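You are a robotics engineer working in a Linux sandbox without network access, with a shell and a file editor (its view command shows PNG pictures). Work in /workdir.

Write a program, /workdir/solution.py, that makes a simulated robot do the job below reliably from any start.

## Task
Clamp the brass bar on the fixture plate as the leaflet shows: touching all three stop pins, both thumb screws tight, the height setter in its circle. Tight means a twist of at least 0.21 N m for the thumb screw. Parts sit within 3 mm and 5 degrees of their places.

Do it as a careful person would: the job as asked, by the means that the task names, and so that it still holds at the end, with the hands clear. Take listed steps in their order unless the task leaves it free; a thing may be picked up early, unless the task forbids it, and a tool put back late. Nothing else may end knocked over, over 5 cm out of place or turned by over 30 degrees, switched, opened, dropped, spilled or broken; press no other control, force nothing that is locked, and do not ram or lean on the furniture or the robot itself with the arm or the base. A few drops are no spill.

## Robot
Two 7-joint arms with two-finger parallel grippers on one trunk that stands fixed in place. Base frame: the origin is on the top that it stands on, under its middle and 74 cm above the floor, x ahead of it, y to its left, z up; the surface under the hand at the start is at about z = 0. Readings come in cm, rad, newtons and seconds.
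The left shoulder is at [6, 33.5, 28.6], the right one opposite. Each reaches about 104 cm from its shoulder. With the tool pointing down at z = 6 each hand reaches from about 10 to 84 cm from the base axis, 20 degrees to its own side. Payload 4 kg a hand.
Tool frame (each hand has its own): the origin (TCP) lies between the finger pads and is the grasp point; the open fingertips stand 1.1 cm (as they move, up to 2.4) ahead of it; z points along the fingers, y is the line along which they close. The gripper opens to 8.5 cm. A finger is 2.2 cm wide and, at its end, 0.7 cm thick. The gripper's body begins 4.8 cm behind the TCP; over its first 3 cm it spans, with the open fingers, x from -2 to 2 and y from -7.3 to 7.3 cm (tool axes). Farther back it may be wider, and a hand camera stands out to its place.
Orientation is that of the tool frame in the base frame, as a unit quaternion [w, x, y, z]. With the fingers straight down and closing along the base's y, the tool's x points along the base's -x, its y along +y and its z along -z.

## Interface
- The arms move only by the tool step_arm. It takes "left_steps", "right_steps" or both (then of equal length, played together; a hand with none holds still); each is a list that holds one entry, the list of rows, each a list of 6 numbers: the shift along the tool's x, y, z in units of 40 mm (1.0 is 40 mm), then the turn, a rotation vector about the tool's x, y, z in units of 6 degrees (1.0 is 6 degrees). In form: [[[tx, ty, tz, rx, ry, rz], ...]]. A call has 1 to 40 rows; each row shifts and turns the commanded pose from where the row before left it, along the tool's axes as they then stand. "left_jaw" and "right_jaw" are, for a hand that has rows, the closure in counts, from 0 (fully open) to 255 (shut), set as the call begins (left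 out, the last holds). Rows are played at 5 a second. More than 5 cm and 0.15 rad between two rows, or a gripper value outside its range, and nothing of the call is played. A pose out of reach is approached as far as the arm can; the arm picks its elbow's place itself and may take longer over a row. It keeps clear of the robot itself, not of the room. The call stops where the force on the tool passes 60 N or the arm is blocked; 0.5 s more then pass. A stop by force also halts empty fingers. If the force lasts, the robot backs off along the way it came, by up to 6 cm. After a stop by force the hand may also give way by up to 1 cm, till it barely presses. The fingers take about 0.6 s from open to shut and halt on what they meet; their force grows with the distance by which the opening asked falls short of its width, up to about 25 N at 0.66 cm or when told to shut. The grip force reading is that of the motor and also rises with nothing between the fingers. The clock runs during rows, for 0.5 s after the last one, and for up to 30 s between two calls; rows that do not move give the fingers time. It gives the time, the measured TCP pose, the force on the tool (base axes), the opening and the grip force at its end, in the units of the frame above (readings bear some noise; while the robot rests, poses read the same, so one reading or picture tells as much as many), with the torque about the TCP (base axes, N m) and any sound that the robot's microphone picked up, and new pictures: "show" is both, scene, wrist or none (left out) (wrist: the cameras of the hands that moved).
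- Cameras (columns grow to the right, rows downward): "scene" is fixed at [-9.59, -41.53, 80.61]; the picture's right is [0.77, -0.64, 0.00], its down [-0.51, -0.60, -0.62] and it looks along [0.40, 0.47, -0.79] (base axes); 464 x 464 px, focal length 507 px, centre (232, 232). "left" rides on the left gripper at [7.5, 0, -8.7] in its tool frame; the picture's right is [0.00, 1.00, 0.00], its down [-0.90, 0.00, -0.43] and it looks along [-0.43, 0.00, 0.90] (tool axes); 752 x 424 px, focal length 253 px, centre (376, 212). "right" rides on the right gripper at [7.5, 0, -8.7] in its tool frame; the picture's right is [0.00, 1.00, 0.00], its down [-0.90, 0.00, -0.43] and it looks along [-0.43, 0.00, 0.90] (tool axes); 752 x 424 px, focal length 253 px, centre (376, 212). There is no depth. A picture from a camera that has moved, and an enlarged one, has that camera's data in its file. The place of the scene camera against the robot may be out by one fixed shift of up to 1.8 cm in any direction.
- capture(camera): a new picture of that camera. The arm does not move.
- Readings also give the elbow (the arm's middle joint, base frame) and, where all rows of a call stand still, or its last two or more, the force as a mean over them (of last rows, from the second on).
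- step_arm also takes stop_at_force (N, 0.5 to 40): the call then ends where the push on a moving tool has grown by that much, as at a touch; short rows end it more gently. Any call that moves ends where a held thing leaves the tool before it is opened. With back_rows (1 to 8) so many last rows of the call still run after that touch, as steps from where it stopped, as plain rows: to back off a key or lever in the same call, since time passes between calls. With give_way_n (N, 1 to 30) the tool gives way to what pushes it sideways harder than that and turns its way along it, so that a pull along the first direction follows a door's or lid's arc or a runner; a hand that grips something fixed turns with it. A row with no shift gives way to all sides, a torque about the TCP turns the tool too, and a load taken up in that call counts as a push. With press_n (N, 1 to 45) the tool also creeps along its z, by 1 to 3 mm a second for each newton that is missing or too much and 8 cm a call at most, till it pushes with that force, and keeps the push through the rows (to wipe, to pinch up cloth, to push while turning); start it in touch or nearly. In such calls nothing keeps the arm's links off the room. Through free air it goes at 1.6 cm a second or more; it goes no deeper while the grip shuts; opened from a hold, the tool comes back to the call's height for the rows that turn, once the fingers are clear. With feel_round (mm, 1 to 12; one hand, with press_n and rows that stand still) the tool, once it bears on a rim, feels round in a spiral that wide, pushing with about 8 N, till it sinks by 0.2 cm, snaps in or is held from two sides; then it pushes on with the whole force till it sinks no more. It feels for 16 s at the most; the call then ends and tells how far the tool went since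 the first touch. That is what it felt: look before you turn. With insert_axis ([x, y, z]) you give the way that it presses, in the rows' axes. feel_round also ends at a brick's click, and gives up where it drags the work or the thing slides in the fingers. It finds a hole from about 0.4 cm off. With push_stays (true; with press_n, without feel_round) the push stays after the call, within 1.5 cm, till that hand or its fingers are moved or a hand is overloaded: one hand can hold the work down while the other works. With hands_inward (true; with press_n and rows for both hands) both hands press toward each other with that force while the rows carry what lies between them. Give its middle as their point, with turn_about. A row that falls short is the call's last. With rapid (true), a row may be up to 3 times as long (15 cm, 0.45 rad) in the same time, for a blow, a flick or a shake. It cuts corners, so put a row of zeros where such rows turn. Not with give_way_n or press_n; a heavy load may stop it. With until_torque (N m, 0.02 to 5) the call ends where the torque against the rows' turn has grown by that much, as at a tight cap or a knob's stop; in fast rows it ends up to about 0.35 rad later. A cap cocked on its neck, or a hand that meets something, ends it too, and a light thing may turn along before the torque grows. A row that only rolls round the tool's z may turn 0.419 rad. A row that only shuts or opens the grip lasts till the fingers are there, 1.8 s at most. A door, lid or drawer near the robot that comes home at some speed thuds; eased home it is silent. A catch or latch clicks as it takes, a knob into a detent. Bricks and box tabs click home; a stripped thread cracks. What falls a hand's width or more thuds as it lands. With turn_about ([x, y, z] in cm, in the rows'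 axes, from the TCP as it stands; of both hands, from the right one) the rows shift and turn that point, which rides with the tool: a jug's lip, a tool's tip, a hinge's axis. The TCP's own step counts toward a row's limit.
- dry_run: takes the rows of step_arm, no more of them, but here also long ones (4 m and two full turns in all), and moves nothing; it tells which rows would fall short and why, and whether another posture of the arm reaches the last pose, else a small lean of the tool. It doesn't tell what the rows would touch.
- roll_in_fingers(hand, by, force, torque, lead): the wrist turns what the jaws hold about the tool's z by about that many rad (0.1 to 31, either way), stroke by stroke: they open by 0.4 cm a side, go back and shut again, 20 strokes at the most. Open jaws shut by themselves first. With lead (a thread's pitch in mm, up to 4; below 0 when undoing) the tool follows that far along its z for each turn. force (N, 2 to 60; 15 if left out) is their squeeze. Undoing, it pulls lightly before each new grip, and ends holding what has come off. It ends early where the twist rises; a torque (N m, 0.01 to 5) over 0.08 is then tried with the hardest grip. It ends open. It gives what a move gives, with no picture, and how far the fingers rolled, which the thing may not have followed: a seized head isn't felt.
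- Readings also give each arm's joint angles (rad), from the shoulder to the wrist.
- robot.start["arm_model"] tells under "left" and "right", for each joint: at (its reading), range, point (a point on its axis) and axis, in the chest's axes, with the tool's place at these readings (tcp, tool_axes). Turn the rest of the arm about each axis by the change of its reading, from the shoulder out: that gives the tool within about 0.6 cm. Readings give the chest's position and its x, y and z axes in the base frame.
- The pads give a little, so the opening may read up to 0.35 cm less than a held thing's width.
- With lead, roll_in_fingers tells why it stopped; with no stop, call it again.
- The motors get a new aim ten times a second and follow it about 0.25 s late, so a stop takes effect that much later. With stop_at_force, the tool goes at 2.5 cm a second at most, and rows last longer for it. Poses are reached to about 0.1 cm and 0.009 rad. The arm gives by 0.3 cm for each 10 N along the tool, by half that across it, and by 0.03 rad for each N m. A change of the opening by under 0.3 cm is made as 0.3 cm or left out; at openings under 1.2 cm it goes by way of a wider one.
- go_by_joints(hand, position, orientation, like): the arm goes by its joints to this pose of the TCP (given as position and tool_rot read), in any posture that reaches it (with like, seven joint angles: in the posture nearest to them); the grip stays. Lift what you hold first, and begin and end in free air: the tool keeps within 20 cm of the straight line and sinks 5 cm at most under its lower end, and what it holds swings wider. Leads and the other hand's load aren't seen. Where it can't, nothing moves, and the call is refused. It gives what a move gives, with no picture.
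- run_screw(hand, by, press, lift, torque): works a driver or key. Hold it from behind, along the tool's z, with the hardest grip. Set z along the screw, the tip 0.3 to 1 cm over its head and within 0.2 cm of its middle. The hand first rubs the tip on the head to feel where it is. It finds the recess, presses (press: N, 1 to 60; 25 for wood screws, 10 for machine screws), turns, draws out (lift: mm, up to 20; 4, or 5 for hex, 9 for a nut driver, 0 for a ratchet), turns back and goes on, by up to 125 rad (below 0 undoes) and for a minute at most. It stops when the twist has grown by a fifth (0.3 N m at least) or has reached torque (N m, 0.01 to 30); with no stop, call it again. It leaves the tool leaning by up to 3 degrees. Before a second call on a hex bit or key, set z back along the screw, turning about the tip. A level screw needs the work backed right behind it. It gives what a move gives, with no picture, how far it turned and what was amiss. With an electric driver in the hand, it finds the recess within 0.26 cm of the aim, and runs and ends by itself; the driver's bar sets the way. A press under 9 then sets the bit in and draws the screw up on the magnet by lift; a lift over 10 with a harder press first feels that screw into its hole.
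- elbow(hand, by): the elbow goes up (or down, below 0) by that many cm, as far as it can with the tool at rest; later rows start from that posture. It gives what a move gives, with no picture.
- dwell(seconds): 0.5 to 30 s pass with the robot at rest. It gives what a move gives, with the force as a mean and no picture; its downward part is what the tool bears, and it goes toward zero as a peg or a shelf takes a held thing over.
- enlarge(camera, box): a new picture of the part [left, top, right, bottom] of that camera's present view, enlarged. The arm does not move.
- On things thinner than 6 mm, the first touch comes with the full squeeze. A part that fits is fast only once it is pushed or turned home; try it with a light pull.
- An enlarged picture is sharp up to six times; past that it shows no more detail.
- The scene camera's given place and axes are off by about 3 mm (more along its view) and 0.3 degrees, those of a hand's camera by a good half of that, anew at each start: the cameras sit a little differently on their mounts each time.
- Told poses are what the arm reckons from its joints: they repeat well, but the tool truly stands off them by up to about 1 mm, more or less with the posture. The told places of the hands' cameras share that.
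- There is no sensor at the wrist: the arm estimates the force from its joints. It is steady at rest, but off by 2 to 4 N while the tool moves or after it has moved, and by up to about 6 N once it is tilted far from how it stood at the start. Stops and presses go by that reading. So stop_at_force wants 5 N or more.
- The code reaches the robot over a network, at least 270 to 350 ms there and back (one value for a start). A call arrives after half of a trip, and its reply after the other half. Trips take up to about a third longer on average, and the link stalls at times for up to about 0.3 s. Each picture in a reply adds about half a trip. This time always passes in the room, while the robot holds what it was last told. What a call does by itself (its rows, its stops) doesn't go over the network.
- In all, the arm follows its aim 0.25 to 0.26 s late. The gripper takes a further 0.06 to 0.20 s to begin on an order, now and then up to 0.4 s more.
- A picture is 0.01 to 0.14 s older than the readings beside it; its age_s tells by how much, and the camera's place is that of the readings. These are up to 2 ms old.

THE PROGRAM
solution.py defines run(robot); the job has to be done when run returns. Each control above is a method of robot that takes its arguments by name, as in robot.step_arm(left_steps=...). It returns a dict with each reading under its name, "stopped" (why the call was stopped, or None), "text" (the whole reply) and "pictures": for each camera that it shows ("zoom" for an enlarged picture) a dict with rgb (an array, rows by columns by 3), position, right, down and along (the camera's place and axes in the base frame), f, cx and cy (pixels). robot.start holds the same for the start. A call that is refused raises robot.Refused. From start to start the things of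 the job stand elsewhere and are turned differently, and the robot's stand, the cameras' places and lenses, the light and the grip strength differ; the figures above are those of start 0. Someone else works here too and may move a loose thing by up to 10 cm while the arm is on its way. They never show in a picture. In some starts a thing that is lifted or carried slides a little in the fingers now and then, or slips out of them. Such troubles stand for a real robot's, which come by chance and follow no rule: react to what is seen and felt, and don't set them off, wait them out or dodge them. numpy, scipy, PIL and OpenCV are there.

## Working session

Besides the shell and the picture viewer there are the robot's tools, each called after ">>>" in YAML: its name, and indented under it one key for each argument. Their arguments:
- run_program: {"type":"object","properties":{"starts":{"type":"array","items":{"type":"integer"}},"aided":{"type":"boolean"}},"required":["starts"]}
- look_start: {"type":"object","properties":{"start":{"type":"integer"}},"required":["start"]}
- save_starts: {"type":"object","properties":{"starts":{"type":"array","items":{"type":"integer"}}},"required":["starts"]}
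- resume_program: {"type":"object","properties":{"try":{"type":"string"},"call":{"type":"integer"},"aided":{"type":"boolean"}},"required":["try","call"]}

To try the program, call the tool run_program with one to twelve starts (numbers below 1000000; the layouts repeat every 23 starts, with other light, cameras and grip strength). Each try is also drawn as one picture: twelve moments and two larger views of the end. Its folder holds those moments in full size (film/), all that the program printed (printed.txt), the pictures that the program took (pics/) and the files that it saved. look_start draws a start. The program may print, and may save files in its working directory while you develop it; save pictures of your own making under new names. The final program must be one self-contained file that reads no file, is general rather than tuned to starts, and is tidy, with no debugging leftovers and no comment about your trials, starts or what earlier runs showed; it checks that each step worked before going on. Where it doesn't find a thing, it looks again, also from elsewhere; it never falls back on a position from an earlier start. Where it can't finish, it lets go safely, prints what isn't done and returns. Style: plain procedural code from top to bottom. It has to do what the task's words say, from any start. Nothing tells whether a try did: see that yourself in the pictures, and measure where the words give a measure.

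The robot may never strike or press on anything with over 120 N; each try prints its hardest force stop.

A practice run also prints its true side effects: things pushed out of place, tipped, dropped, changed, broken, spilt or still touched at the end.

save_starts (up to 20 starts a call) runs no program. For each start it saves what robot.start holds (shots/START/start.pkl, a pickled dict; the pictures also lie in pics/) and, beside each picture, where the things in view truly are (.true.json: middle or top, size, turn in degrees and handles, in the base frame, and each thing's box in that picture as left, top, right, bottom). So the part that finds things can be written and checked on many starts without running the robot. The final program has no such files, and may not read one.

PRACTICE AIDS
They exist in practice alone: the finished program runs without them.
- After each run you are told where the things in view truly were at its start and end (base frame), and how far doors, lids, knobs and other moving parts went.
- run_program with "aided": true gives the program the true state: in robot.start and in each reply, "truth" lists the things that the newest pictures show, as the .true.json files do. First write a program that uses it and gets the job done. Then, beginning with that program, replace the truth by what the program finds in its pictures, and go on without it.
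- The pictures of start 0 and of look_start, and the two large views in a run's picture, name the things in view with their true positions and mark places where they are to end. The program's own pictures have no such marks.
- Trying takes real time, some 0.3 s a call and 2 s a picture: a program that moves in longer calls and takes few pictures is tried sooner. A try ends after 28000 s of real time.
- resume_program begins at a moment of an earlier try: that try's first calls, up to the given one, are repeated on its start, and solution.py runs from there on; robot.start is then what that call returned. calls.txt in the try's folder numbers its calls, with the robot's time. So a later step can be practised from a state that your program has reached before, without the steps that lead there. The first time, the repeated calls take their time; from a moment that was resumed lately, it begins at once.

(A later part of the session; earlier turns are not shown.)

```bash
cd /workdir && ls && wc -l src/*.py && cat src/00_head.py src/55_parts.py && cat /tmp/stress.py
```

```text
__pycache__
build.sh
exp1.py
exp_lib.py
pics
runs
shots
solution.py
src
start0
tools
view
   70 src/00_head.py
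  253 src/10_geom.py
  133 src/20_motion.py
  120 src/30_see.py
  162 src/40_fit.py
  108 src/50_survey.py
  327 src/55_parts.py
  260 src/60_plan.py
  458 src/70_handle.py
   70 src/80_clamp.py
   36 src/90_run.py
 1997 total
"""Clamp the brass bar on the fixture plate, following the leaflet.

Lengths are in cm, angles in rad. A pose is a 4 x 4 matrix in the base frame. A part's pose
lies in its middle, with z pointing up as the part is fitted and x along a bar or a strap.
"""
import itertools

import cv2
import numpy as np
from scipy import ndimage
from scipy.spatial.transform import Rotation

PI = np.pi
UP = np.array([0.0, 0.0, 1.0])

# The robot.
SIDE = {'left': 1, 'right': -1}
UPPER_ARM, FOREARM, WRIST_TO_TCP = 42.08, 31.43, 30.95
JOINT_HIGH = np.array([2.95, 2.1, 2.95, 2.5, 2.95, 1.95, 2.93])
JOINT_LOW = np.array([-2.95, -2.1, -2.95, 0.3, -2.95, -1.95, -2.93])
FULLY_OPEN, EMPTY = 8.5, 0.3
CAMERA_IN_TOOL = np.array([7.5, 0.0, -8.7])

# Round parts as stacked sections (radius, from z, to z, colour); flat parts as half sizes.
ROUND = {
    'button': [(0.5, -1.1, 0.1, 'steel'), (0.8, 0.1, 1.1, 'red')],
    'pin': [(0.6, -1.8, 1.8, 'blue')],
    'post': [(0.5, -2.1, -0.9, 'steel'), (0.9, -0.9, 1.3, 'ochre'), (0.41, 1.3, 2.1, 'steel')],
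    'screw': [(0.4, -3.05, 0.95, 'steel'), (0.8, 0.95, 1.75, 'steel'), (1.55, 1.75, 3.05, 'black')],
    'setter': [(1.5, -1.0, -0.4, 'green'), (1.3, -0.4, 1.0, 'steel')],
}
FLAT = {'bar': (5.0, 2.5, 0.6), 'strap': (4.3, 1.2, 0.6), 'plate': (6.5, 13.1, 1.0),
        'tray': (8.0, 7.8, 1.1), 'rack': (5.3, 2.25, 2.2)}
COLOUR = {'button': 'red', 'pin': 'blue', 'post': 'ochre', 'bar': 'yellow', 'strap': 'steel',
          'screw': 'black', 'setter': 'green', 'tray': 'wood', 'rack': 'wood'}
WANTED = {'button': 3, 'pin': 3, 'post': 2, 'bar': 1, 'strap': 2, 'screw': 2, 'setter': 1}
# How far from upright each round part can come to rest (degrees).
TILTS = {'button': (0, 90, 76, 180), 'pin': (0, 90), 'post': (0, 90, 180), 'screw': (90, 76, 180), 'setter': (0,)}
# The width that the fingers take, and where along an upright or a flat part their tips go.
WIDTH = {'button': 1.6, 'pin': 1.2, 'post': 1.8, 'bar': 5.0, 'strap': 2.4, 'screw': 3.1, 'setter': 2.6}
HOLD_AT = {'button': (0.2,), 'pin': (0.8,), 'post': (0.0,), 'screw': (1.85,), 'setter': (-0.2,),
           'bar': (0.0, 1.0, -1.0, 2.0, -2.0), 'strap': (1.8, 0.6, 3.0, -1.0, -2.6)}
HOVER, PLAY = 6.5, 1.0
SINKS = {'button': 1.2, 'pin': 1.5, 'post': 1.2}
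# The least score at which a part counts as seen.
SURE = {'button': 0.16, 'pin': 0.2, 'post': 0.12, 'bar': 0.18, 'strap': 0.27, 'screw': 0.05, 'setter': 0.08}
STRAP_HOLES = (3.1, -0.3)
# How far a fitted part may seem off its place, and the bar off a pin.
OFF_ALLOWED, GAP_ALLOWED = {'setter': 0.2, 'bar': 0.6, 'screw': 0.7}, 0.04
# The thumb screws: pitch (mm), how far they run down (cm and rad), and the twists asked for (N m).
PITCH, THREAD_RUN, SNUG, TIGHT = 1.25, 0.55, 0.2, 0.27
FULL_RUN = THREAD_RUN * 10 / PITCH * 2 * PI
CELL = 0.25

# The plate's marked holes (x, y from its middle, outer radius of the ring, colour).
PLATE_TOP = 2.0
RINGS = [(1.3, 3.2, 0.97, 'red'), (-1.3, 3.2, 0.97, 'red'), (0.0, -3.5, 0.97, 'red'),
         (3.125, 3.0, 1.065, 'blue'), (3.125, -3.0, 1.065, 'blue'), (-1.5, 5.625, 1.065, 'blue'),
         (0.0, 11.0, 0.97, 'yellow'), (0.0, -11.0, 0.97, 'yellow'),
         (0.0, 7.6, 0.87, 'steel'), (0.0, -7.6, 0.87, 'steel')]
RING_OF = {'button': 'red', 'pin': 'blue', 'post': 'yellow', 'screw': 'steel'}

# Where each hand looks over the bench from: x, y to its own side, yaw and tilt in degrees.
STATIONS = [(32, 12, 180, 10), (20, 8, 195, 25), (34, 12, 270, 10), (36, 12, 0, 15), (36, 34, 0, 15),
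            (32, 35, 90, 20), (32, 35, 150, 25)]

# What the program knows: the robot, its last readings, the bench and the parts.
S = {}


def coloured_section(kind):
    return next(section for section in ROUND[kind] if section[3] == COLOUR[kind])


def coloured_middle(kind, pose):
    return carried(pose, np.mean(coloured_section(kind)[1:3]) * UP) if kind in ROUND else pose[:3, 3]


def look_alikes(kind, pose):
    """The solids near a part, itself aside, that have much the same colour."""
    solids = tall_solids() + (S['fixed']['plate'] if kind == 'screw' else [])
    for part in S['parts']:
        alike = part['kind'] == kind or {part['kind'], kind} == {'post', 'bar'}
        if alike and part is not S['held'] and np.linalg.norm(part['pose'][:3, 3] - pose[:3, 3]) > 1.0:
            solids += part_solids(part['kind'], part['pose'])
    return nearby(solids, pose[:3, 3])


def overlap(kind, pose, views, screens):
    """From 0 to 1, how well a part's coloured surface and that colour in the pictures coincide.

    Where a thing of the same colour lies behind the part, a match says little.
    """
    solids, middle = part_solids(kind, pose), coloured_middle(kind, pose)
    which = ROUND[kind].index(coloured_section(kind)) if kind in ROUND else 0
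    span = np.linalg.norm(solids[which][1][1:] if kind in ROUND else solids[which][1]) + 0.6
    square = span * map_grid((-1, -1), (1.01, 1.01), 0.08).reshape(-1, 2)
    screens, others = nearby(screens, middle), look_alikes(kind, pose)
    rings = np.array([(x, y, r) for x, y, r, colour in RINGS if colour == RING_OF.get(kind)]).reshape(-1, 3)
    both, either = 0.0, 1e-6
    for view in views:
        eye = camera(view)[:3, 3]
        sight = unit(middle - eye)
        aside = unit(np.cross(sight, camera(view)[:3, 1]))
        rays = unit(middle + square @ np.array([aside, np.cross(sight, aside)]) - eye)
        depths = np.array([ray_depths([solid], eye, rays) for solid in solids])
        covered = np.isfinite(depths[which]) & (depths.argmin(0) == which)
        depth = np.minimum(depths.min(0), np.linalg.norm(middle - eye))
        spots = pixels(view, eye + 10 * rays)
        on_plate = carried(np.linalg.inv(S['plate']), eye + rays * (PLATE_TOP - eye[2]) / rays[:, 2:])
        to_rings = np.linalg.norm(on_plate[:, None, :2] - rings[:, :2], axis=2) - rings[:, 2]
        blur = 2.0 * np.linalg.norm(middle - eye) / view['f']
        shown = (in_picture(view, spots) & (ray_depths(screens + view['screens'], eye, rays) > depth - 0.1)
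                 & (np.abs(to_rings + 0.18) > 0.2 + blur).all(1))
        telling = shown & np.isinf(ray_depths(others, eye, rays))
        vague = shown & covered & ~telling
        shade = shades(view, spots[None])[0]
        if kind == 'screw' and (telling & ~covered).any():
            shade -= min(np.median(shade[telling & ~covered, 1]) - 0.1, 0)
        alike = likeness(COLOUR[kind], shade)
        both += np.minimum(alike, covered)[telling].sum() + 0.12 * alike[vague].sum()
        either += max(np.maximum(alike, covered)[telling].sum() + 0.25 * vague.sum(), 0.25 * covered.sum())
    return both / either


def resting_pose(kind, spot, floor, tilt, yaw):
    """A part at rest on a floor, tipped toward yaw, with its coloured section over a spot."""
    if kind in FLAT:
        return frame([*spot[:2], floor + FLAT[kind][2]], turn(yaw * UP))
    axes = turn(yaw * UP) @ turn([0, tilt, 0])
    height = max(r * np.sin(tilt) - z * np.cos(tilt) for r, *ends, _ in ROUND[kind] for z in ends)
    middle = np.array(spot[:2]) - np.mean(coloured_section(kind)[1:3]) * axes[:2, 2]
    return frame([*middle, floor + height], axes)


def floors_at(kind, spot, solids):
    """The heights at which a part may stand near a spot: on the bench, on a thing or in a hole."""
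    floors = {0.0}
    for pose, half, is_round in solids:
        top = round(pose[2, 3] + half[2], 1)
        gap = distance_to([(pose, half, is_round)], np.array([[*spot[:2], pose[2, 3]]]))[0]
        if not is_round and top < 5 and half[1] < 20 and gap < 1.0:
            floors.add(top)
            if top > 1.9 and kind in SINKS:
                floors.add(top - SINKS[kind])
            if gap < -0.7:
                floors.discard(0.0)
    return sorted(floors)


def shank_contrast(pose, views, screens):
    """From 0 to 1, how well a screw's shank stands out from what lies to both sides of it."""
    along, found = carried(pose, np.outer(np.linspace(-2.8, 0.7, 15), UP)), [0.25] * 4
    screens = nearby(screens, pose[:3, 3]) + part_solids('screw', pose)[2:]
    for view in views:
        eye = camera(view)[:3, 3]
        across = np.outer(np.linspace(-0.8, 0.8, 13), unit(np.cross(pose[:3, 2], pose[:3, 3] - eye)))
        spots = pixels(view, along[:, None] + across)
        shown = in_picture(view, spots).all(1) & ~hidden(screens + view['screens'], along + 0.4 * UP, eye)
        light = shades(view, spots)[shown, :, 1]
        inner, sides = light[:, 3:-3], light[:, [0, -1]]
        ridge = np.maximum(inner.max(1) - sides.max(1), 0) + np.maximum(sides.min(1) - inner.min(1), 0)
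        found += list(ramp(ridge, 0.03, 0.25))
    return np.mean(found)


def certainty(kind, pose, agreement, views, screens):
    """From 0 to 1, how surely pictures show a part at a pose where its edges agree this well.

    Colour tells nothing of a strap on the grey bench, nor of a screw that stands over the black plate.
    """
    if kind == 'strap':
        return agreement
    if kind == 'screw' and is_upright(pose):
        return max(agreement - 0.15, 0)
    if kind == 'screw':
        agreement *= shank_contrast(pose, views, screens) if pose[2, 2] > -0.9 else 0.7
    odds = 0.8 if kind != 'button' and pose[2, 2] < -0.9 else 1.0
    return odds * agreement * overlap(kind, pose, views, screens)


def settle(kind, pose, views, screens, reaches):
    """Fit a part that rests on its floor; gives its pose and how sure that is."""
    on_end = kind in ROUND and abs(pose[2, 2]) > 0.9
    pose, agreement = fit(kind, pose, views, (1, 1, 1e-3, 1e-4, 1e-4, 1e-4 if on_end else 0.4), reaches,
                          screens, pivot=coloured_middle(kind, pose))
    return pose, certainty(kind, pose, agreement, views, screens)


def polished(pose, score, views, screens):
    """A lying screw's pose set right by its sharp edges alone, since shadows beside it pass for its colour."""
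    if abs(pose[2, 2]) > 0.9 or score < 0.015:
        return pose, score
    knob, axis = coloured_middle('screw', pose), pose[:3, 2]
    floor = pose[2, 3] - resting_pose('screw', knob, 0, np.arccos(axis[2]), 0)[2, 3]
    starts = [resting_pose('screw', knob + along * axis, floor, tilt, heading(axis) + skew)
              for tilt in np.radians(TILTS['screw'][:2]) for along in np.linspace(-0.7, 0.7, 5)
              for skew in np.linspace(-0.24, 0.24, 7)]
    for reaches in (0.25, 0.2, 0.15), (0.2, 0.15, 0.12, 0.1, 0.1):
        tries = [fit('screw', start, views, (1, 1, 1e-3, 1e-4, 1e-4, 0.4), reaches, screens) for start in starts]
        tries.sort(key=lambda item: -item[1])
        starts = [item for item, _ in tries[:8]]
    return tries[0][0], max(score, certainty('screw', *tries[0], views, screens))


def identify(kind, spot, views, screens, yaw=0.0):
    """Try each way that a part can rest near a spot; gives the best pose and its score."""
    views = nearest_views(views, np.array(spot), 4)
    if not views:
        return None, 0.0
    if kind in FLAT:
        ways = [(0, yaw), (0, yaw + PI)] if kind == 'strap' else [(0, yaw)]
    else:
        yaws = np.arange(0, PI if kind == 'pin' else 2 * PI, PI / 10 if kind == 'screw' else PI / 6)
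        ways = [(tilt, yaw) for tilt in np.radians(TILTS[kind]) for yaw in (yaws if np.sin(tilt) > 0.5 else [0])]
    poses = [resting_pose(kind, spot, floor, *way) for floor in floors_at(kind, spot, screens) for way in ways]
    poses += [goal for name, goal in goals() if name == kind == 'screw' and np.linalg.norm(goal[:2, 3] - spot[:2]) < 1]
    tries = [settle(kind, pose, views[:2], screens, (0.6, 0.35, 0.2)) for pose in poses]
    tries.sort(key=lambda item: -item[1])
    tries = [settle(kind, pose, views, screens, (0.5, 0.4, 0.3, 0.2, 0.15, 0.12)) for pose, _ in tries[:4]]
    best = max(tries, key=lambda item: item[1])
    return polished(*best, views, screens) if kind == 'screw' else best


def strap_features(shade):
    """Edges by direction, and dark spots the size of a strap's holes."""
    light = shade.mean(2)
    dx, dy = np.gradient(cv2.GaussianBlur(light, (0, 0), 0.6))
    soft = 1 / (dx * dx + dy * dy + 0.05 ** 2)
    dark = ramp(cv2.GaussianBlur(light, (0, 0), 3) - cv2.GaussianBlur(light, (0, 0), 0.8), 0, 0.4)
    return np.dstack([dx * dx * soft, dx * dy * soft, dy * dy * soft, dark])


def flat_candidates(kind, views, grid):
    """Places and yaws at which the pictures suggest a bar or a strap."""
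    top = 2 * FLAT[kind][2]
    if kind == 'bar':
        layer = overhead(views, grid, top, lambda shade: likeness('yellow', shade))[0][..., 0]
        pose = find_block(kind, layer, grid, top)[0]
        return [(pose[:3, 3], heading(pose[:3, 0]))]
    xx, xy, yy, dark = np.moveaxis(overhead(views, grid, top, strap_features)[0], 2, 0)

    def layers(yaw):
        c, s = np.cos(yaw), np.sin(yaw)
        along = c * c * xx + 2 * c * s * xy + s * s * yy
        return [xx + yy - 2 * along, 2 * along - xx - yy, dark]

    template = rim_points(FLAT[kind], 0, 0, 1) + [(x, 0, 2) for x in STRAP_HOLES] * 7
    score, yaw = match(layers, template, np.radians(np.arange(-180, 180, 5)))
    fixtures = [solid for name in ('plate', 'tray', 'rack') for solid in S['fixed'].get(name, [])]
    score[distance_to(fixtures + tall_solids(), np.dstack([grid, 0 * score + top])) < 0.8] = 0
    return [(np.array([*grid[cell], top]), yaw[cell]) for cell in peaks(score, 2.0, 0.25, 5)]


def dark_patches(shade):
    """Where a map is dark and grey, shadows and things wider than a knob aside."""
    light = shade[..., 1]
    around = cv2.morphologyEx(light, cv2.MORPH_CLOSE, cv2.getStructuringElement(cv2.MORPH_ELLIPSE, (21, 21)))
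    return ramp(around - light, 0.3, 0.8) * likeness('steel', shade)


def colour_feature(kind):
    return dark_patches if kind == 'screw' else lambda shade: likeness(COLOUR[kind], shade)


def round_candidates(kind, views, grid):
    """The places at which the pictures agree on a part's colour."""
    heights = {'screw': (1.5, 3.7), 'setter': (0.3, 2.0)}.get(kind, (0.8, 1.8, 3.4))
    radius = coloured_section(kind)[0]
    off = np.linalg.norm(map_grid((-2, -2), (2.01, 2.01), CELL), axis=2)
    kernel = np.exp(-((off - radius) / 0.35) ** 2 if kind == 'setter' else -(off / radius / 0.7) ** 2)
    layers = [overhead(views, grid, height, colour_feature(kind))[0][..., 0] for height in heights]
    blobs = np.stack([cv2.filter2D(layer, -1, kernel / kernel.sum()) for layer in layers])
    for ring in holes_for(kind) if kind in RING_OF else []:
        blobs[:, np.linalg.norm(grid - ring[:2], axis=2) < 1.7] = 0
    for blob, height in zip(blobs, heights):
        blob[distance_to(bench_solids(), np.dstack([grid, 0 * blob + height]), 1.0) < 0.3] = 0
    if kind == 'screw':
        footprint = [box(S['plate'], (*FLAT['plate'][:2], 50))]
        blobs[1, distance_to(footprint + S['fixed'].get('tray', []), np.dstack([grid, 0 * blobs[0] + 1])) > -1.0] = 0
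        blobs[0, distance_to(footprint, np.dstack([grid, 0 * blobs[0]])) < 1.0] = 0
    spots = [np.array([*grid[cell], heights[blobs[:, cell[0], cell[1]].argmax()]])
             for blob in (blobs if kind == 'screw' else [blobs.max(0)])
             for cell in peaks(blob, 2 * radius, 0.04, missing(kind) + 3)]
    due = kind in SINKS or (kind == 'screw' and any(part['home'] is not None for part in S['parts']))
    spots += [coloured_middle(kind, goal) for name, goal in goals() if name == kind and due
              and (goal[:2, 3] > grid[0, 0]).all() and (goal[:2, 3] < grid[-1, -1]).all()]
    return [(spot, 0.0) for spot in spots]


def strongest_colour(kind, pose, views):
    """The spot within a few cm of a round part at which pictures show most of its colour."""
    middle = coloured_middle(kind, pose)
    grid = map_grid(middle[:2] - 6, middle[:2] + 6, CELL)
    layer = overhead(views, grid, middle[2], colour_feature(kind))[0][..., 0]
    layer = ndimage.gaussian_filter(layer, 0.7 * coloured_section(kind)[0] / CELL, mode='constant')
    layer[np.linalg.norm(grid - middle[:2], axis=2) > 3] = 0
    return np.array([*grid[np.unravel_index(layer.argmax(), layer.shape)], middle[2]])


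def holes_for(kind):
    return [carried(S['plate'], [x, y, PLATE_TOP / 2]) for x, y, _, colour in RINGS if colour == RING_OF[kind]]


def missing(kind):
    return WANTED[kind] - sum(part['kind'] == kind for part in S['parts'])


def doubts(kind, pose):
    """How often a close look has failed to show such a part at this place."""
    return sum(item == kind and np.linalg.norm(place - pose[:3, 3]) < 1.5 for item, place in S['doubted'])


def find_parts(views, low, high, strictness=1.0):
    """Add the missing parts that the pictures show in this stretch of the bench."""
    grid = map_grid(np.maximum(low, S['bench'][0]), np.minimum(high, S['bench'][1]), CELL)
    for kind in ('bar', 'strap', 'setter', 'post', 'button', 'pin', 'screw'):
        if missing(kind) == 0 or grid.size == 0:
            continue
        screens = bench_solids()
        places = (round_candidates if kind in ROUND else flat_candidates)(kind, views, grid)
        tries = [identify(kind, spot, views, screens, yaw) for spot, yaw in places]
        unsure = [spot for (spot, _), (_, score) in zip(places, tries) if kind == 'screw' and 0.003 < score < 0.1]
        tries += [identify(kind, spot + 0.8 * turn(angle * UP)[:, 0], views, screens)
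                  for spot in unsure if spot[2] < PLATE_TOP for angle in np.arange(4) * PI / 2]
        note('tries', kind, [(pose, round(score, 2)) for pose, score in tries if score > 0.05])
        for pose, score in sorted(tries, key=lambda item: -item[1]):
            if (missing(kind) and score > 0 and score > strictness * SURE[kind] * (1 + 0.5 * doubts(kind, pose))
                    and distance_to(bench_solids(), coloured_middle(kind, pose)[None])[0] > 0.1):
                S['parts'].append({'kind': kind, 'pose': pose, 'home': None})


def overview(shift=0.0):
    """Pictures of the whole bench from both hands."""
    views = []
    for hand, side in SIDE.items():
        set_jaw(hand, 0)
        for x, y, yaw, tilt in STATIONS:
            if go_to(hand, frame([x + shift, y * side, 30], hand_axes(np.radians(yaw * side), np.radians(tilt)))):
                views.append(wide_view(hand))
    return views


def survey():
    """Find the room, the plate and the parts; tells whether the plate was found."""
    views = []
    for shift in (0, 3):
        views += overview(shift)
        for hand in SIDE:
            balance_white(hand, views)
        measure_room(views)
        if find_fixtures(views):
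            find_parts(views, *S['bench'])
            calibrate(views + [close_view(hand, holes_for('screw'), 2.0)
                               for side in SIDE for hand in viewpoints(S['plate'][:3, 3], 3, [side], 12)])
            note('calibrated', S['plate'], [np.linalg.inv(nominal_mount())[:3] @ S['mount'][hand][:, 3] for hand in SIDE])
            return True
    return False


def viewpoints(place, count, hands=('left', 'right'), distance=19):
    """Bring a hand over a place on the bench from several sides in turn, and name it each time."""
    axes = [hand_axes(yaw, tilt) for yaw in np.arange(0, 2 * PI, PI / 6) for tilt in (0, 0.3, -0.3, 0.6)]
    tools = np.array([frame([*place[:2], 1] - distance * item[:, 2], item) for item in axes])
    used = np.zeros(len(tools))
    for _ in range(count + 2):
        merit = np.array([merits(hand, tools, 0 * UP, opening(hand), bench_solids(), 0) - used
                          - 0.1 * np.abs(posture(hand, tools)[0] - joints(hand)).max(1)
                          - 0.02 * np.linalg.norm(tool_pose(hand)[:3, 3] - place) for hand in hands])
        which, i = np.unravel_index(merit.argmax(), merit.shape)
        if count == 0 or not np.isfinite(merit[which, i]):
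            break
        used += 3 * np.abs(tools[:, :3, 1] @ tools[i, :3, 1]) ** 2
        if go_to(hands[which], tools[i]):
            count -= 1
            yield hands[which]


def look_round(place):
    """Look again at the loose parts round a place, and for the missing ones."""
    note('look round', place)
    views = [wide_view(hand) for hand in viewpoints(place, 2)]
    for part in list(S['parts']):
        spot = coloured_middle(part['kind'], part['pose'])
        if part['home'] is None and np.linalg.norm(spot - place) < 14 and nearest_views(views, spot, 1):
            score = settle(part['kind'], part['pose'], views, bench_solids([part]), (0.3, 0.2, 0.15))[1]
            if score < 0.6 * SURE[part['kind']]:
                forget(part)
    if views:
        find_parts(views, place[:2] - 18, place[:2] + 18)


def forget(part):
    note('forget', part['kind'], part['pose'])
    S['parts'] = [item for item in S['parts'] if item is not part]




_install = install
def install(part, move):
    rng, plan_ = DEV['rng'], DEV['drops']
    if plan_.get(part['kind'], 0) > 0 and rng.random() < (0.5 if WANTED[part['kind']] > 1 else 1):
        plan_[part['kind']] -= 1
        hand = move['hand']
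        off = np.array([*rng.uniform(-2.5, 2.5, 2), rng.uniform(-2.0, 1.0)])
        slide(hand, shifted(tool_pose(hand), off), 1.0, stop_at_force=8)
        set_jaw(hand, move['open'] + 1); slide(hand, shifted(tool_pose(hand), 3 * UP)); set_jaw(hand, 0)
        note('TESTDROP', part['kind'], off)
        return False
    return _install(part, move)
def dev_main(robot):
    rng = DEV['rng'] = np.random.default_rng(int(abs(robot.start['left_position'][0]) * 100 + abs(robot.start['right_position'][1]) * 1000))
    DEV['drops'] = {'screw': 2, rng.choice(['button', 'pin', 'post']): 1, rng.choice(['bar', 'strap', 'strap', 'setter']): 1}
    _run(robot)
```

```bash
cd /workdir && cat src/70_handle.py
```

```text
# ---------------------------------------------------------------- handling parts

def ends_of(kind, pose):
    return carried(pose, np.outer((-1, 1), [FLAT[kind][0], 0, 0] if kind in FLAT else ROUND[kind][-1][2] * UP))


def step_aside(hand):
    """Shift a hand sideways for a second line of sight; tells whether it could."""
    tool = tool_pose(hand)
    ways = np.array([side * 9 * tool[:3, 1] + 3 * UP for side in (1, -1)])
    merit = merits(hand, np.array([tool, tool]), ways, opening(hand), bench_solids(), 0)
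    return np.isfinite(merit.max()) and slide(hand, shifted(tool, ways[merit.argmax()]), 1.5, stop_at_force=15)


def inspect(hand, part):
    """Look closely at a loose part and set its pose right; tells whether it is still there.

    Whether a lying screw's tip is up or down shows only from a second place.
    """
    kind, screens = part['kind'], bench_solids([part])
    scope = ends_of(kind, part['pose']), WIDTH[kind] / 2 + 2.5
    views = [close_view(hand, *scope)]
    if kind == 'screw' and step_aside(hand):
        views.append(close_view(hand, *scope))
        slide(hand, views[0]['tool'], 1.5)
    kept, kept_score = settle(kind, part['pose'], views, screens, (0.6, 0.45, 0.3, 0.2, 0.12, 0.1))
    tries = [polished(kept, kept_score, views, screens) if kind == 'screw' else (kept, 1.12 * kept_score)]
    tries.append(identify(kind, coloured_middle(kind, kept), views, screens, heading(kept[:3, 0])))
    if kind in ROUND and tries[-1][1] < SURE[kind] + 0.08:
        tries.append(identify(kind, strongest_colour(kind, part['pose'], views), views, screens))
    pose, score = max(tries, key=lambda item: item[1])
    note('inspect', kind, part['pose'], len(views), [(item, round(value, 2)) for item, value in tries])
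    if score < SURE[kind] / (1 + 0.5 * min(doubts(kind, part['pose']), 2)):
        return False
    part['pose'] = pose
    return True


def adjusted(part, move):
    """A move carried over to where its part is now seen, if that is near and still clear; else None."""
    was, solids = move['pick'] @ move['grip'], bench_solids([part])
    pose = min(variants(part['kind'], part['pose']), key=lambda item: angle_between(item, was))
    pick = pose @ np.linalg.inv(move['grip'])
    merit = merits(move['hand'], pick[None], move['away'], move['open'], solids, floor_under(pose, solids))
    near = angle_between(pose, was) < 0.2 and np.linalg.norm((pose - was)[:3, 3]) < 1.5
    return dict(move, pick=pick) if near and np.isfinite(merit[0]) else None


def approach(part, move, goal):
    """Bring a hand over a part, as it truly lies; gives the move as then planned, or None."""
    for _ in range(4):
        hand = move['hand']
        if not go_to(hand, hover_of(move)):
            break
        set_jaw(hand, move['open'])
        if not inspect(hand, part):
            S['doubted'].append((part['kind'], part['pose'][:3, 3]))
            seek(part, part['pose'][:3, 3])
            break
        ready = adjusted(part, move)
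        move = ready or plan(part, goal)
        if ready or move is None:
            return move
    avoid(move['hand'], move['pick'])
    return None


def still_holds(hand):
    return abs(opening(hand) - S['gripped']) < 0.35


def let_go(hand, width, away):
    """Open the fingers and draw back."""
    set_jaw(hand, width)
    S['held'] = None
    slide(hand, shifted(tool_pose(hand), away), 1.2)


def close_on(move):
    """Come down from over a part and grip it; tells whether the fingers found its width."""
    hand = move['hand']
    reached = slide(hand, hover_of(move)) and slide(hand, move['pick'], 0.4, stop_at_force=10)
    if reached:
        set_jaw(hand, 0)
    note('grip', reached, opening(hand), tool_pose(hand)[:3, 3] - move['pick'][:3, 3])
    if reached and abs(opening(hand) - move['width']) < 0.5:
        return True
    let_go(hand, move['open'], hover_of(move)[:3, 3] - tool_pose(hand)[:3, 3])
    avoid(hand, move['pick'])
    return False


def take(part, move):
    """Grip a part and lift it; tells whether the hand then holds it."""
    hand = move['hand']
    if not close_on(move):
        return False
    S.update(held=part, holder=hand, gripped=opening(hand))
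    S['grip'] = np.linalg.inv(tool_pose(hand)) @ move['pick'] @ move['grip']
    if not move['cramped']:
        S['grip'][1, 3] = 0
    slide(hand, shifted(tool_pose(hand), move['away']), 1.0)
    return still_holds(hand)


def lower(hand, pose, force=8):
    """Come down to a pose, the last of the way slowly; gives by how much the tool stays above it."""
    near = shifted(pose, UP)
    if tool_pose(hand)[2, 3] < near[2, 3] + 0.3 or slide(hand, near, 0.5, stop_at_force=10):
        slide(hand, shifted(pose, -0.1 * UP), 0.15, stop_at_force=force)
    note('lower', round(tool_pose(hand)[2, 3] - pose[2, 3], 2), S['now'][hand + '_contact_force'], opening(hand))
    return tool_pose(hand)[2, 3] - pose[2, 3]


def set_down(part, move):
    """Leave the held part on an open place, and look for it there if it did not come down as meant."""
    hand = move['hand']
    as_meant = lower(hand, move['place']) < 0.5 and still_holds(hand)
    part['pose'] = move['target']
    let_go(hand, move['open'] + 0.6, HOVER * UP)
    if not as_meant:
        seek(part, part['pose'][:3, 3])


def sighted_shift(views, strap=None):
    """By how much a hand's pictures show the plate, or a fitted strap, off its known place.

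    If they do not show it, that hand's last shift holds. A strap may also have swung round its post;
    that goes into its pose.
    """
    kind, pose = ('plate', S['plate']) if strap is None else ('strap', strap['pose'])
    hand, pivot = views[0]['hand'], [0 if strap is None else STRAP_HOLES[0], 0, 0]
    screens = above_plate([strap])
    if S['held']:
        screens += part_solids(S['held']['kind'], tool_pose(S['holder']) @ S['grip'])
    doubt = (0.15, 0.15, 1e-3, 1e-4, 1e-4, 1e-3 if strap is None else 0.04)
    starts = [shifted(pose, [x, y, 0]) for x in (0, -0.2, 0.2) for y in (0, -0.2, 0.2)]
    seen, agreement = max((fit(kind, start, views, doubt, (0.3, 0.2, 0.15, 0.1, 0.08), screens,
                               pivot=carried(start, pivot)) for start in starts), key=lambda item: item[1])
    if agreement > (0.33 if strap is None else 0.2):
        S['shift'][hand] = carried(seen, pivot) - carried(pose, pivot)
    note('shift', kind, S['shift'][hand], round(np.degrees(angle_between(seen, pose)), 1), round(agreement, 2))
    if strap is not None and agreement > 0.25:
        strap['pose'] = shifted(seen, -S['shift'][hand])
    return S['shift'][hand]


def watch(hand, points):
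    """Bring the other hand to see some points from along this one's closing line; tells whether it does."""
    idle, tool, tools, worth = other(hand), tool_pose(hand), [], []
    for side, skew, rise, distance in itertools.product((0, PI), np.linspace(-0.7, 0.7, 5), (0.45, 0.7), (24, 36)):
        eye = points.mean(0) + turn((heading(tool[:3, 1]) + side + skew) * UP) @ turn([0, -rise, 0]) @ [distance, 0, 0]
        if not hidden(arm_solids(hand) + tall_solids(), points, eye).any():
            axes = [hand_axes(yaw, tilt) for yaw in np.arange(0, 2 * PI, PI / 6) for tilt in (0.4, 0, -0.4, -0.8)]
            tools += [frame(eye - item @ CAMERA_IN_TOOL, item) for item in axes]
            worth += [6 * np.cos(skew) * np.cos(rise) - 0.06 * distance] * len(axes)
    tools = np.reshape(tools, (-1, 4, 4))
    local = ((points - tools[:, None, :3, 3]) @ tools[:, :3, :3]).reshape(-1, 3)
    lens = dict(bare_view(idle), tool=np.eye(4))
    shown = (in_picture(lens, pixels(lens, local), 50)
             & ~hidden(hand_solids(np.eye(4), opening(idle)), local, CAMERA_IN_TOOL)).reshape(-1, len(points)).all(1)
    if not shown.any():
        return False
    holder = arm_solids(hand) + arm_solids(hand, posture_at(hand, shifted(tool, -HOVER * UP)))
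    solids = bench_solids() + [(pose, half + 3, is_round) for pose, half, is_round in holder]
    merit = merits(idle, tools[shown], 0 * UP, opening(idle), solids, 0) + np.array(worth)[shown]
    merit -= 0.2 * np.abs(posture(idle, tools[shown])[0] - joints(idle)).max(1)
    note('watch', idle, tools[shown][merit.argmax()], merit.max())
    for pose in tools[shown][np.argsort(-merit)[:min(np.isfinite(merit).sum(), 12)]]:
        if route(idle, joints(idle), posture_at(idle, pose), opening(idle), bench_solids() + arm_solids(hand), None):
            return swing_to(idle, pose)
    return False


def aim(cameras, target, strap):
    """Look at the held part over its target; gives the tool pose that puts it there.

    A screw is aimed at the hole of its strap; if it is not seen in the fingers, None is given.
    """
    kind, tool = S['held']['kind'], tool_pose(S['holder'])
    held, axes = tool @ S['grip'], tool[:3, :3]
    views = [close_view(hand, [*ends_of(kind, held), *ends_of(kind, target)], WIDTH[kind] / 2 + 2.2) for hand in cameras]
    shifts = [sighted_shift([view], strap) for view in views[::-1]][::-1]
    views = [dict(view, tool=shifted(view['tool'], shifts[0] - shift)) for view, shift in zip(views, shifts)]
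    pivot = carried(tool, (tip_ahead(opening(S['holder'])) - 0.5) * UP)
    doubt = (0.3, 0.1, 0.3, 0.03, 0.1, 0.03) if len(views) > 1 else (0.3, 0.1, 0.015, 0.01, 0.06, 0.01)
    starts = [nudged(held, np.array([0, 0, 0, 0, angle, 0]), pivot, axes)
              for angle in (np.linspace(-0.32, 0.32, 9) if len(views) > 1 else [0])]
    seen, agreement = max((fit(kind, start, views, doubt, (0.4, 0.3, 0.2, 0.15, 0.12, 0.08), axes=axes, pivot=pivot)
                           for start in starts), key=lambda item: item[1])
    note('aim', kind, len(views), ((seen - held)[:3, 3] @ axes), np.degrees(Rotation.from_matrix(seen[:3, :3] @ held[:3, :3].T).as_rotvec() @ axes), round(agreement, 2), seen)
    if agreement > (0.2 if strap is None else 0.3):
        held, S['grip'] = seen, np.linalg.inv(tool) @ seen
    elif strap is not None:
        return None
    target = shifted(target, shifts[0] + strap_swing(strap))
    if kind in ROUND:
        target[:3, :3] = turn(np.cross(held[:3, 2], UP)) @ held[:3, :3]
    return target @ np.linalg.inv(S['grip'])


def strap_swing(strap):
    """By how much a strap's screw hole stands off the plate's, as the strap has swung round its post."""
    if strap is None:
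        return 0 * UP
    return (STRAP_HOLES[1] - STRAP_HOLES[0]) * (strap['pose'] - strap['home'])[:3, 0]


def sink(hand, pose, allowed, may_feel):
    """Lower the held part to a pose, feeling round for its hole if need be; tells whether it got there."""
    if lower(hand, pose, 6) > allowed and may_feel and still_holds(hand):
        command('step_arm', **{hand + '_steps': [[[0.0] * 6] * 3]}, press_n=8, feel_round=3,
                insert_axis=[*map(float, -tool_pose(hand)[2, :3])])
        note('feel', tool_pose(hand)[:3, 3] - pose[:3, 3])
    return tool_pose(hand)[2, 3] - pose[2, 3] < allowed and still_holds(hand)


def has_room(hand, pose):
    """Whether the hand can come down to a pose to which it must first be turned."""
    solids = bench_solids()
    return (angle_between(pose, tool_pose(hand)) < 0.08
            or np.isfinite(merits(hand, pose[None], HOVER * UP, opening(hand), solids, PLATE_TOP)[0]))


def insert(hand, target, depth, strap):
    """Bring the held part down on its target, which it enters by this depth; tells whether it did.

    A screw is watched from the side too. It goes into its strap first and draws that into line.
    """
    cameras = [hand]
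    if strap is not None and watch(hand, target[:3, 3] + np.outer((0.5, 2, 4, 6), UP)):
        cameras.append(other(hand))
    pose = aim(cameras, target, strap)
    for attempt in range(4):
        if pose is None or not has_room(hand, pose):
            break
        above = shifted(pose, (depth + 0.7) * UP)
        if not slide(hand, above, 0.5, stop_at_force=10) and tool_pose(hand)[2, 3] > above[2, 3]:
            slide(hand, shifted(tool_pose(hand), 0.7 * UP))
        pose = aim(cameras, target, strap) if still_holds(hand) else None
        if pose is None or not has_room(hand, pose):
            break
        slide(hand, shifted(pose, (tool_pose(hand) - pose)[2, 3] * UP))
        if strap is None:
            if sink(hand, pose, max(depth - 0.35, 0.45), depth > 0 and attempt > 0):
                return True
        elif sink(hand, shifted(pose, (depth - 1.2) * UP), 0.5, attempt > 1):
            slide(hand, shifted(tool_pose(hand), -strap_swing(strap)), 0.1)
            if sink(hand, shifted(tool_pose(hand), (pose - tool_pose(hand))[2, 3] * UP), 0.6, False):
                strap['pose'] = strap['home']
                return True
    return False


def sighted_pose(hand, part, target):
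    """The pose at which a close look shows a part on or near its target, or None."""
    kind, screens = part['kind'], bench_solids([part])
    view = close_view(hand, ends_of(kind, target), WIDTH[kind] / 2 + 2.5)
    part['pose'] = target
    shift = sighted_shift([view])
    doubt = (0.015, 0.015, 0.5, 1e-4, 1e-4, 1e-4) if kind in SINKS else (0.4, 0.4, 1e-3, 1e-4, 1e-4, 0.05)
    seen, agreement = fit(kind, shifted(target, shift), [view], doubt, (0.5, 0.35, 0.2, 0.12, 0.08), screens)
    score = certainty(kind, seen, agreement, [view], screens)
    note('seated', kind, (seen - target)[:3, 3] - shift, round(np.degrees(angle_between(seen, target)), 1), round(score, 2))
    return shifted(seen, -shift) if score > SURE[kind] else None


def is_seated(hand, part, target):
    """Look at a part, from other sides too if need be; tells whether it sits at its target."""
    kind = part['kind']
    for hand in itertools.chain([hand], viewpoints(target[:3, 3], 3)):
        pose = sighted_pose(hand, part, target)
        if pose is None:
            continue
        off = (pose - target)[:3, 3]
        straight = kind in ROUND or angle_between(pose, target) < 0.07
        if straight and np.hypot(*off[:2]) < OFF_ALLOWED.get(kind, 0.35) and off[2] < 0.6:
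            part['pose'] = target if kind in RING_OF else pose
            return True
        if kind not in RING_OF:
            part['pose'] = pose
            return False
    seek(part, target[:3, 3])
    return False


def fitted(kind, near):
    return min((part for part in S['parts'] if part['kind'] == kind and part['home'] is not None),
               key=lambda part: np.linalg.norm((part['pose'] - near)[:3, 3]))


def push_bar(hand):
    """Push the held bar to its end pin, then press it to the two side pins with one open finger."""
    ahead, along = S['plate'][:3, :2].T
    slide(hand, shifted(tool_pose(hand), 0.8 * along), 0.1, stop_at_force=14)
    note('end push', tool_pose(hand)[:3, 3], S['now'][hand + '_contact_force'], opening(hand))
    set_jaw(hand, WIDTH['bar'] + PLAY)
    S['held'], start = None, tool_pose(hand)
    slide(hand, shifted(start, 1.3 * ahead), 0.1, stop_at_force=12)
    note('push', (tool_pose(hand) - start)[:3, 3], S['now'][hand + '_contact_force'], opening(hand))
    slide(hand, shifted(tool_pose(hand), 0.5 * along), 0.1)
    note('drag', (tool_pose(hand) - start)[:3, 3], S['now'][hand + '_contact_force'], opening(hand))
    slide(hand, shifted(tool_pose(hand), (0.2 - (tool_pose(hand) - start)[:3, 3] @ ahead) * ahead), 0.2)


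def move_over(points, aways, width):
    """Bring the better placed hand, fingers down, so that a point of it lies over a place."""
    tools = np.array([frame(points[1] - hand_axes(yaw) @ points[0], hand_axes(yaw))
                      for yaw in np.arange(0, 2 * PI, PI / 12)])
    merit = np.array([merits(hand, tools, aways, width, bench_solids(S['parts']), 0)
                      - 0.1 * np.abs(posture(hand, tools)[0] - joints(hand)).max(1)
                      - 0.02 * np.linalg.norm(tool_pose(hand)[:3, 3] - points[1]) for hand in SIDE])
    for which, i in zip(*np.unravel_index(np.argsort(-merit, axis=None)[:4], merit.shape)):
        if np.isfinite(merit[which, i]) and go_to(list(SIDE)[which], shifted(tools[i], aways)):
            set_jaw(list(SIDE)[which], width)
            return list(SIDE)[which]
    return None


def touches_pins(bar):
    """Look straight down between the bar and each stop pin; tells whether no gap shows."""
    holes, views = np.array(holes_for('pin')), []
    contacts = holes + 0.6 * unit(bar['pose'][:3, 3] - holes) + 2 * UP
    hand = move_over((CAMERA_IN_TOOL, contacts.mean(0) + 17 * UP), 0 * UP, 5.0)
    if hand is None:
        return False
    for contact in contacts:
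        slide(hand, shifted(tool_pose(hand), contact + 17 * UP - carried(tool_pose(hand), CAMERA_IN_TOOL)))
        views.append(close_view(hand, [contact], 3.0))
    shift, gaps = sighted_shift(views), []
    for hole, view in zip(holes, views):
        seen = fit('bar', shifted(bar['pose'], shift), [view], (0.2, 0.2, 1e-3, 1e-4, 1e-4, 0.02),
                   (0.3, 0.2, 0.12, 0.08, 0.06), bench_solids([bar]))[0]
        gaps.append(distance_to(part_solids('bar', seen), (hole + shift + 1.6 * UP)[None])[0] - WIDTH['pin'] / 2)
    note('gaps', np.round(gaps, 3).tolist().__repr__())
    return max(gaps) < GAP_ALLOWED


def push_home(bar):
    """See that the bar touches its pins, and push it again while it does not."""
    for _ in range(3):
        if touches_pins(bar):
            return
        picks = [pick for pick in pick_options('bar', bar['pose'], bench_solids([bar])) if suits('bar', pick['grip'])]
        if picks and go_to(picks[0]['hand'], hover_of(picks[0])):
            hand = picks[0]['hand']
            set_jaw(hand, picks[0]['open'])
            if close_on(picks[0]):
                push_bar(hand)
                let_go(hand, picks[0]['open'], HOVER * UP)
                bar['pose'] = bar['home']


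def install(part, move):
    """Fit the held part at its goal; tells whether it sits there."""
    hand, kind, target = move['hand'], part['kind'], move['target']
    depth = {**SINKS, 'strap': 0.8, 'screw': 3.5}.get(kind, 0.0)
    strap = fitted('strap', target) if kind == 'screw' else None
    short_of_pins = -0.2 * (S['plate'][:3, 0] + S['plate'][:3, 1]) * (kind == 'bar')
    if not insert(hand, shifted(target, short_of_pins), depth, strap):
        avoid(hand, move['place'])
        return False
    if kind == 'bar':
        push_bar(hand)
    let_go(hand, move['open'], HOVER * UP)
    return is_seated(hand, part, target)


def seek(part, place):
    """Look for a part that is not where it was."""
    forget(part)
    look_round(place * [1, 1, 0])


def put_aside(part, move):
    """Leave the held part on an open place, else where it came from, else right below the hand."""
    hand, kind = move['hand'], part['kind']
    slide(hand, shifted(tool_pose(hand), max(move['place'][2, 3] + HOVER - tool_pose(hand)[2, 3], 0) * UP), 1.0)
    hold = dict(move, pick=tool_pose(hand), grip=S['grip'])
    aside = staging(kind, [hold], np.arccos(np.clip(part['pose'][2, 2], -1, 1)), None, bench_solids())
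    for way in filter(None, (aside, dict(move, place=move['pick'], target=part['pose']))):
        if opening(hand) > EMPTY and go_to(hand, shifted(way['place'], HOVER * UP)):
            set_down(part, way)
            return
    if opening(hand) > EMPTY:
        lay_down(hand)


def lay_down(hand):
    """Lower whatever the hand holds till it touches, and let go."""
    slide(hand, shifted(tool_pose(hand), -tool_pose(hand)[2, 3] * UP), 0.5, stop_at_force=8)
    set_jaw(hand, min(opening(hand) + PLAY, FULLY_OPEN))
    slide(hand, shifted(tool_pose(hand), HOVER * UP), 1.2)


def carry_out(part, move):
    """Make one move with a part; tells whether the part then sits at its goal."""
    hand, part['moves'] = move['hand'], part.get('moves', 0) + 1
    note('move', part['kind'], hand, move['pick'], move['place'], move['final'], move['cramped'])
    if take(part, move) and go_to(hand, shifted(move['place'], HOVER * UP)) and still_holds(hand):
        if not move['final']:
            set_down(part, move)
        elif install(part, move):
            return True
    if S['held'] is not None and opening(hand) > EMPTY:
        put_aside(part, move)
    if S['held'] is not None:
        S['held'] = None
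        seek(part, tool_pose(hand)[:3, 3])
    return False


def fit_part(kind, goal):
    """Do one step of the leaflet; tells whether a part of this kind then sits at its goal."""
    note('step', kind)
    S['avoided'], surveys = [], 0
    for _ in range(24):
        part, move = next_move(kind, goal)
        if move is None:
            if surveys == 3:
                break
            S['avoided'], surveys = [], surveys + 1
            look_again(kind, surveys)
            continue
        move = approach(part, move, goal if part['kind'] == kind else None)
        if move is not None and carry_out(part, move):
            part['home'] = goal
            return True
    return False


def look_again(kind, count):
    """Seek afresh the loose parts of a kind, then all over the bench those that are missing."""
    note('look again', kind, count)
    for part in [part for part in S['parts'] if part['kind'] == kind and part['home'] is None]:
        seek(part, part['pose'][:3, 3])
    if missing(kind):
        find_parts(overview(2.0 * count), *S['bench'], strictness=1.25 - 0.25 * count)


def part_at(goal):
    return next((part for part in S['parts'] if np.array_equal(part['home'], goal)), None)


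def fit_all(kinds):
    """Do the steps for some kinds of part in their order, and again those that a last look finds undone."""
    steps = [(kind, goal) for kind, goal in goals() if kind in kinds]
    for _ in range(3):
        if not all(part_at(goal) or fit_part(kind, goal) for kind, goal in steps):
            return False
        parts = [part_at(goal) for _, goal in steps]
        hand = move_over((CAMERA_IN_TOOL, S['plate'][:3, 3] + 24 * UP), 0 * UP, 5.0) if len(parts) > 1 else None
        for part in parts if hand else []:
            if not is_seated(hand, part, part['home']):
                part['home'] = None
        if all(part_at(goal) for _, goal in steps):
            return True
    return False
```

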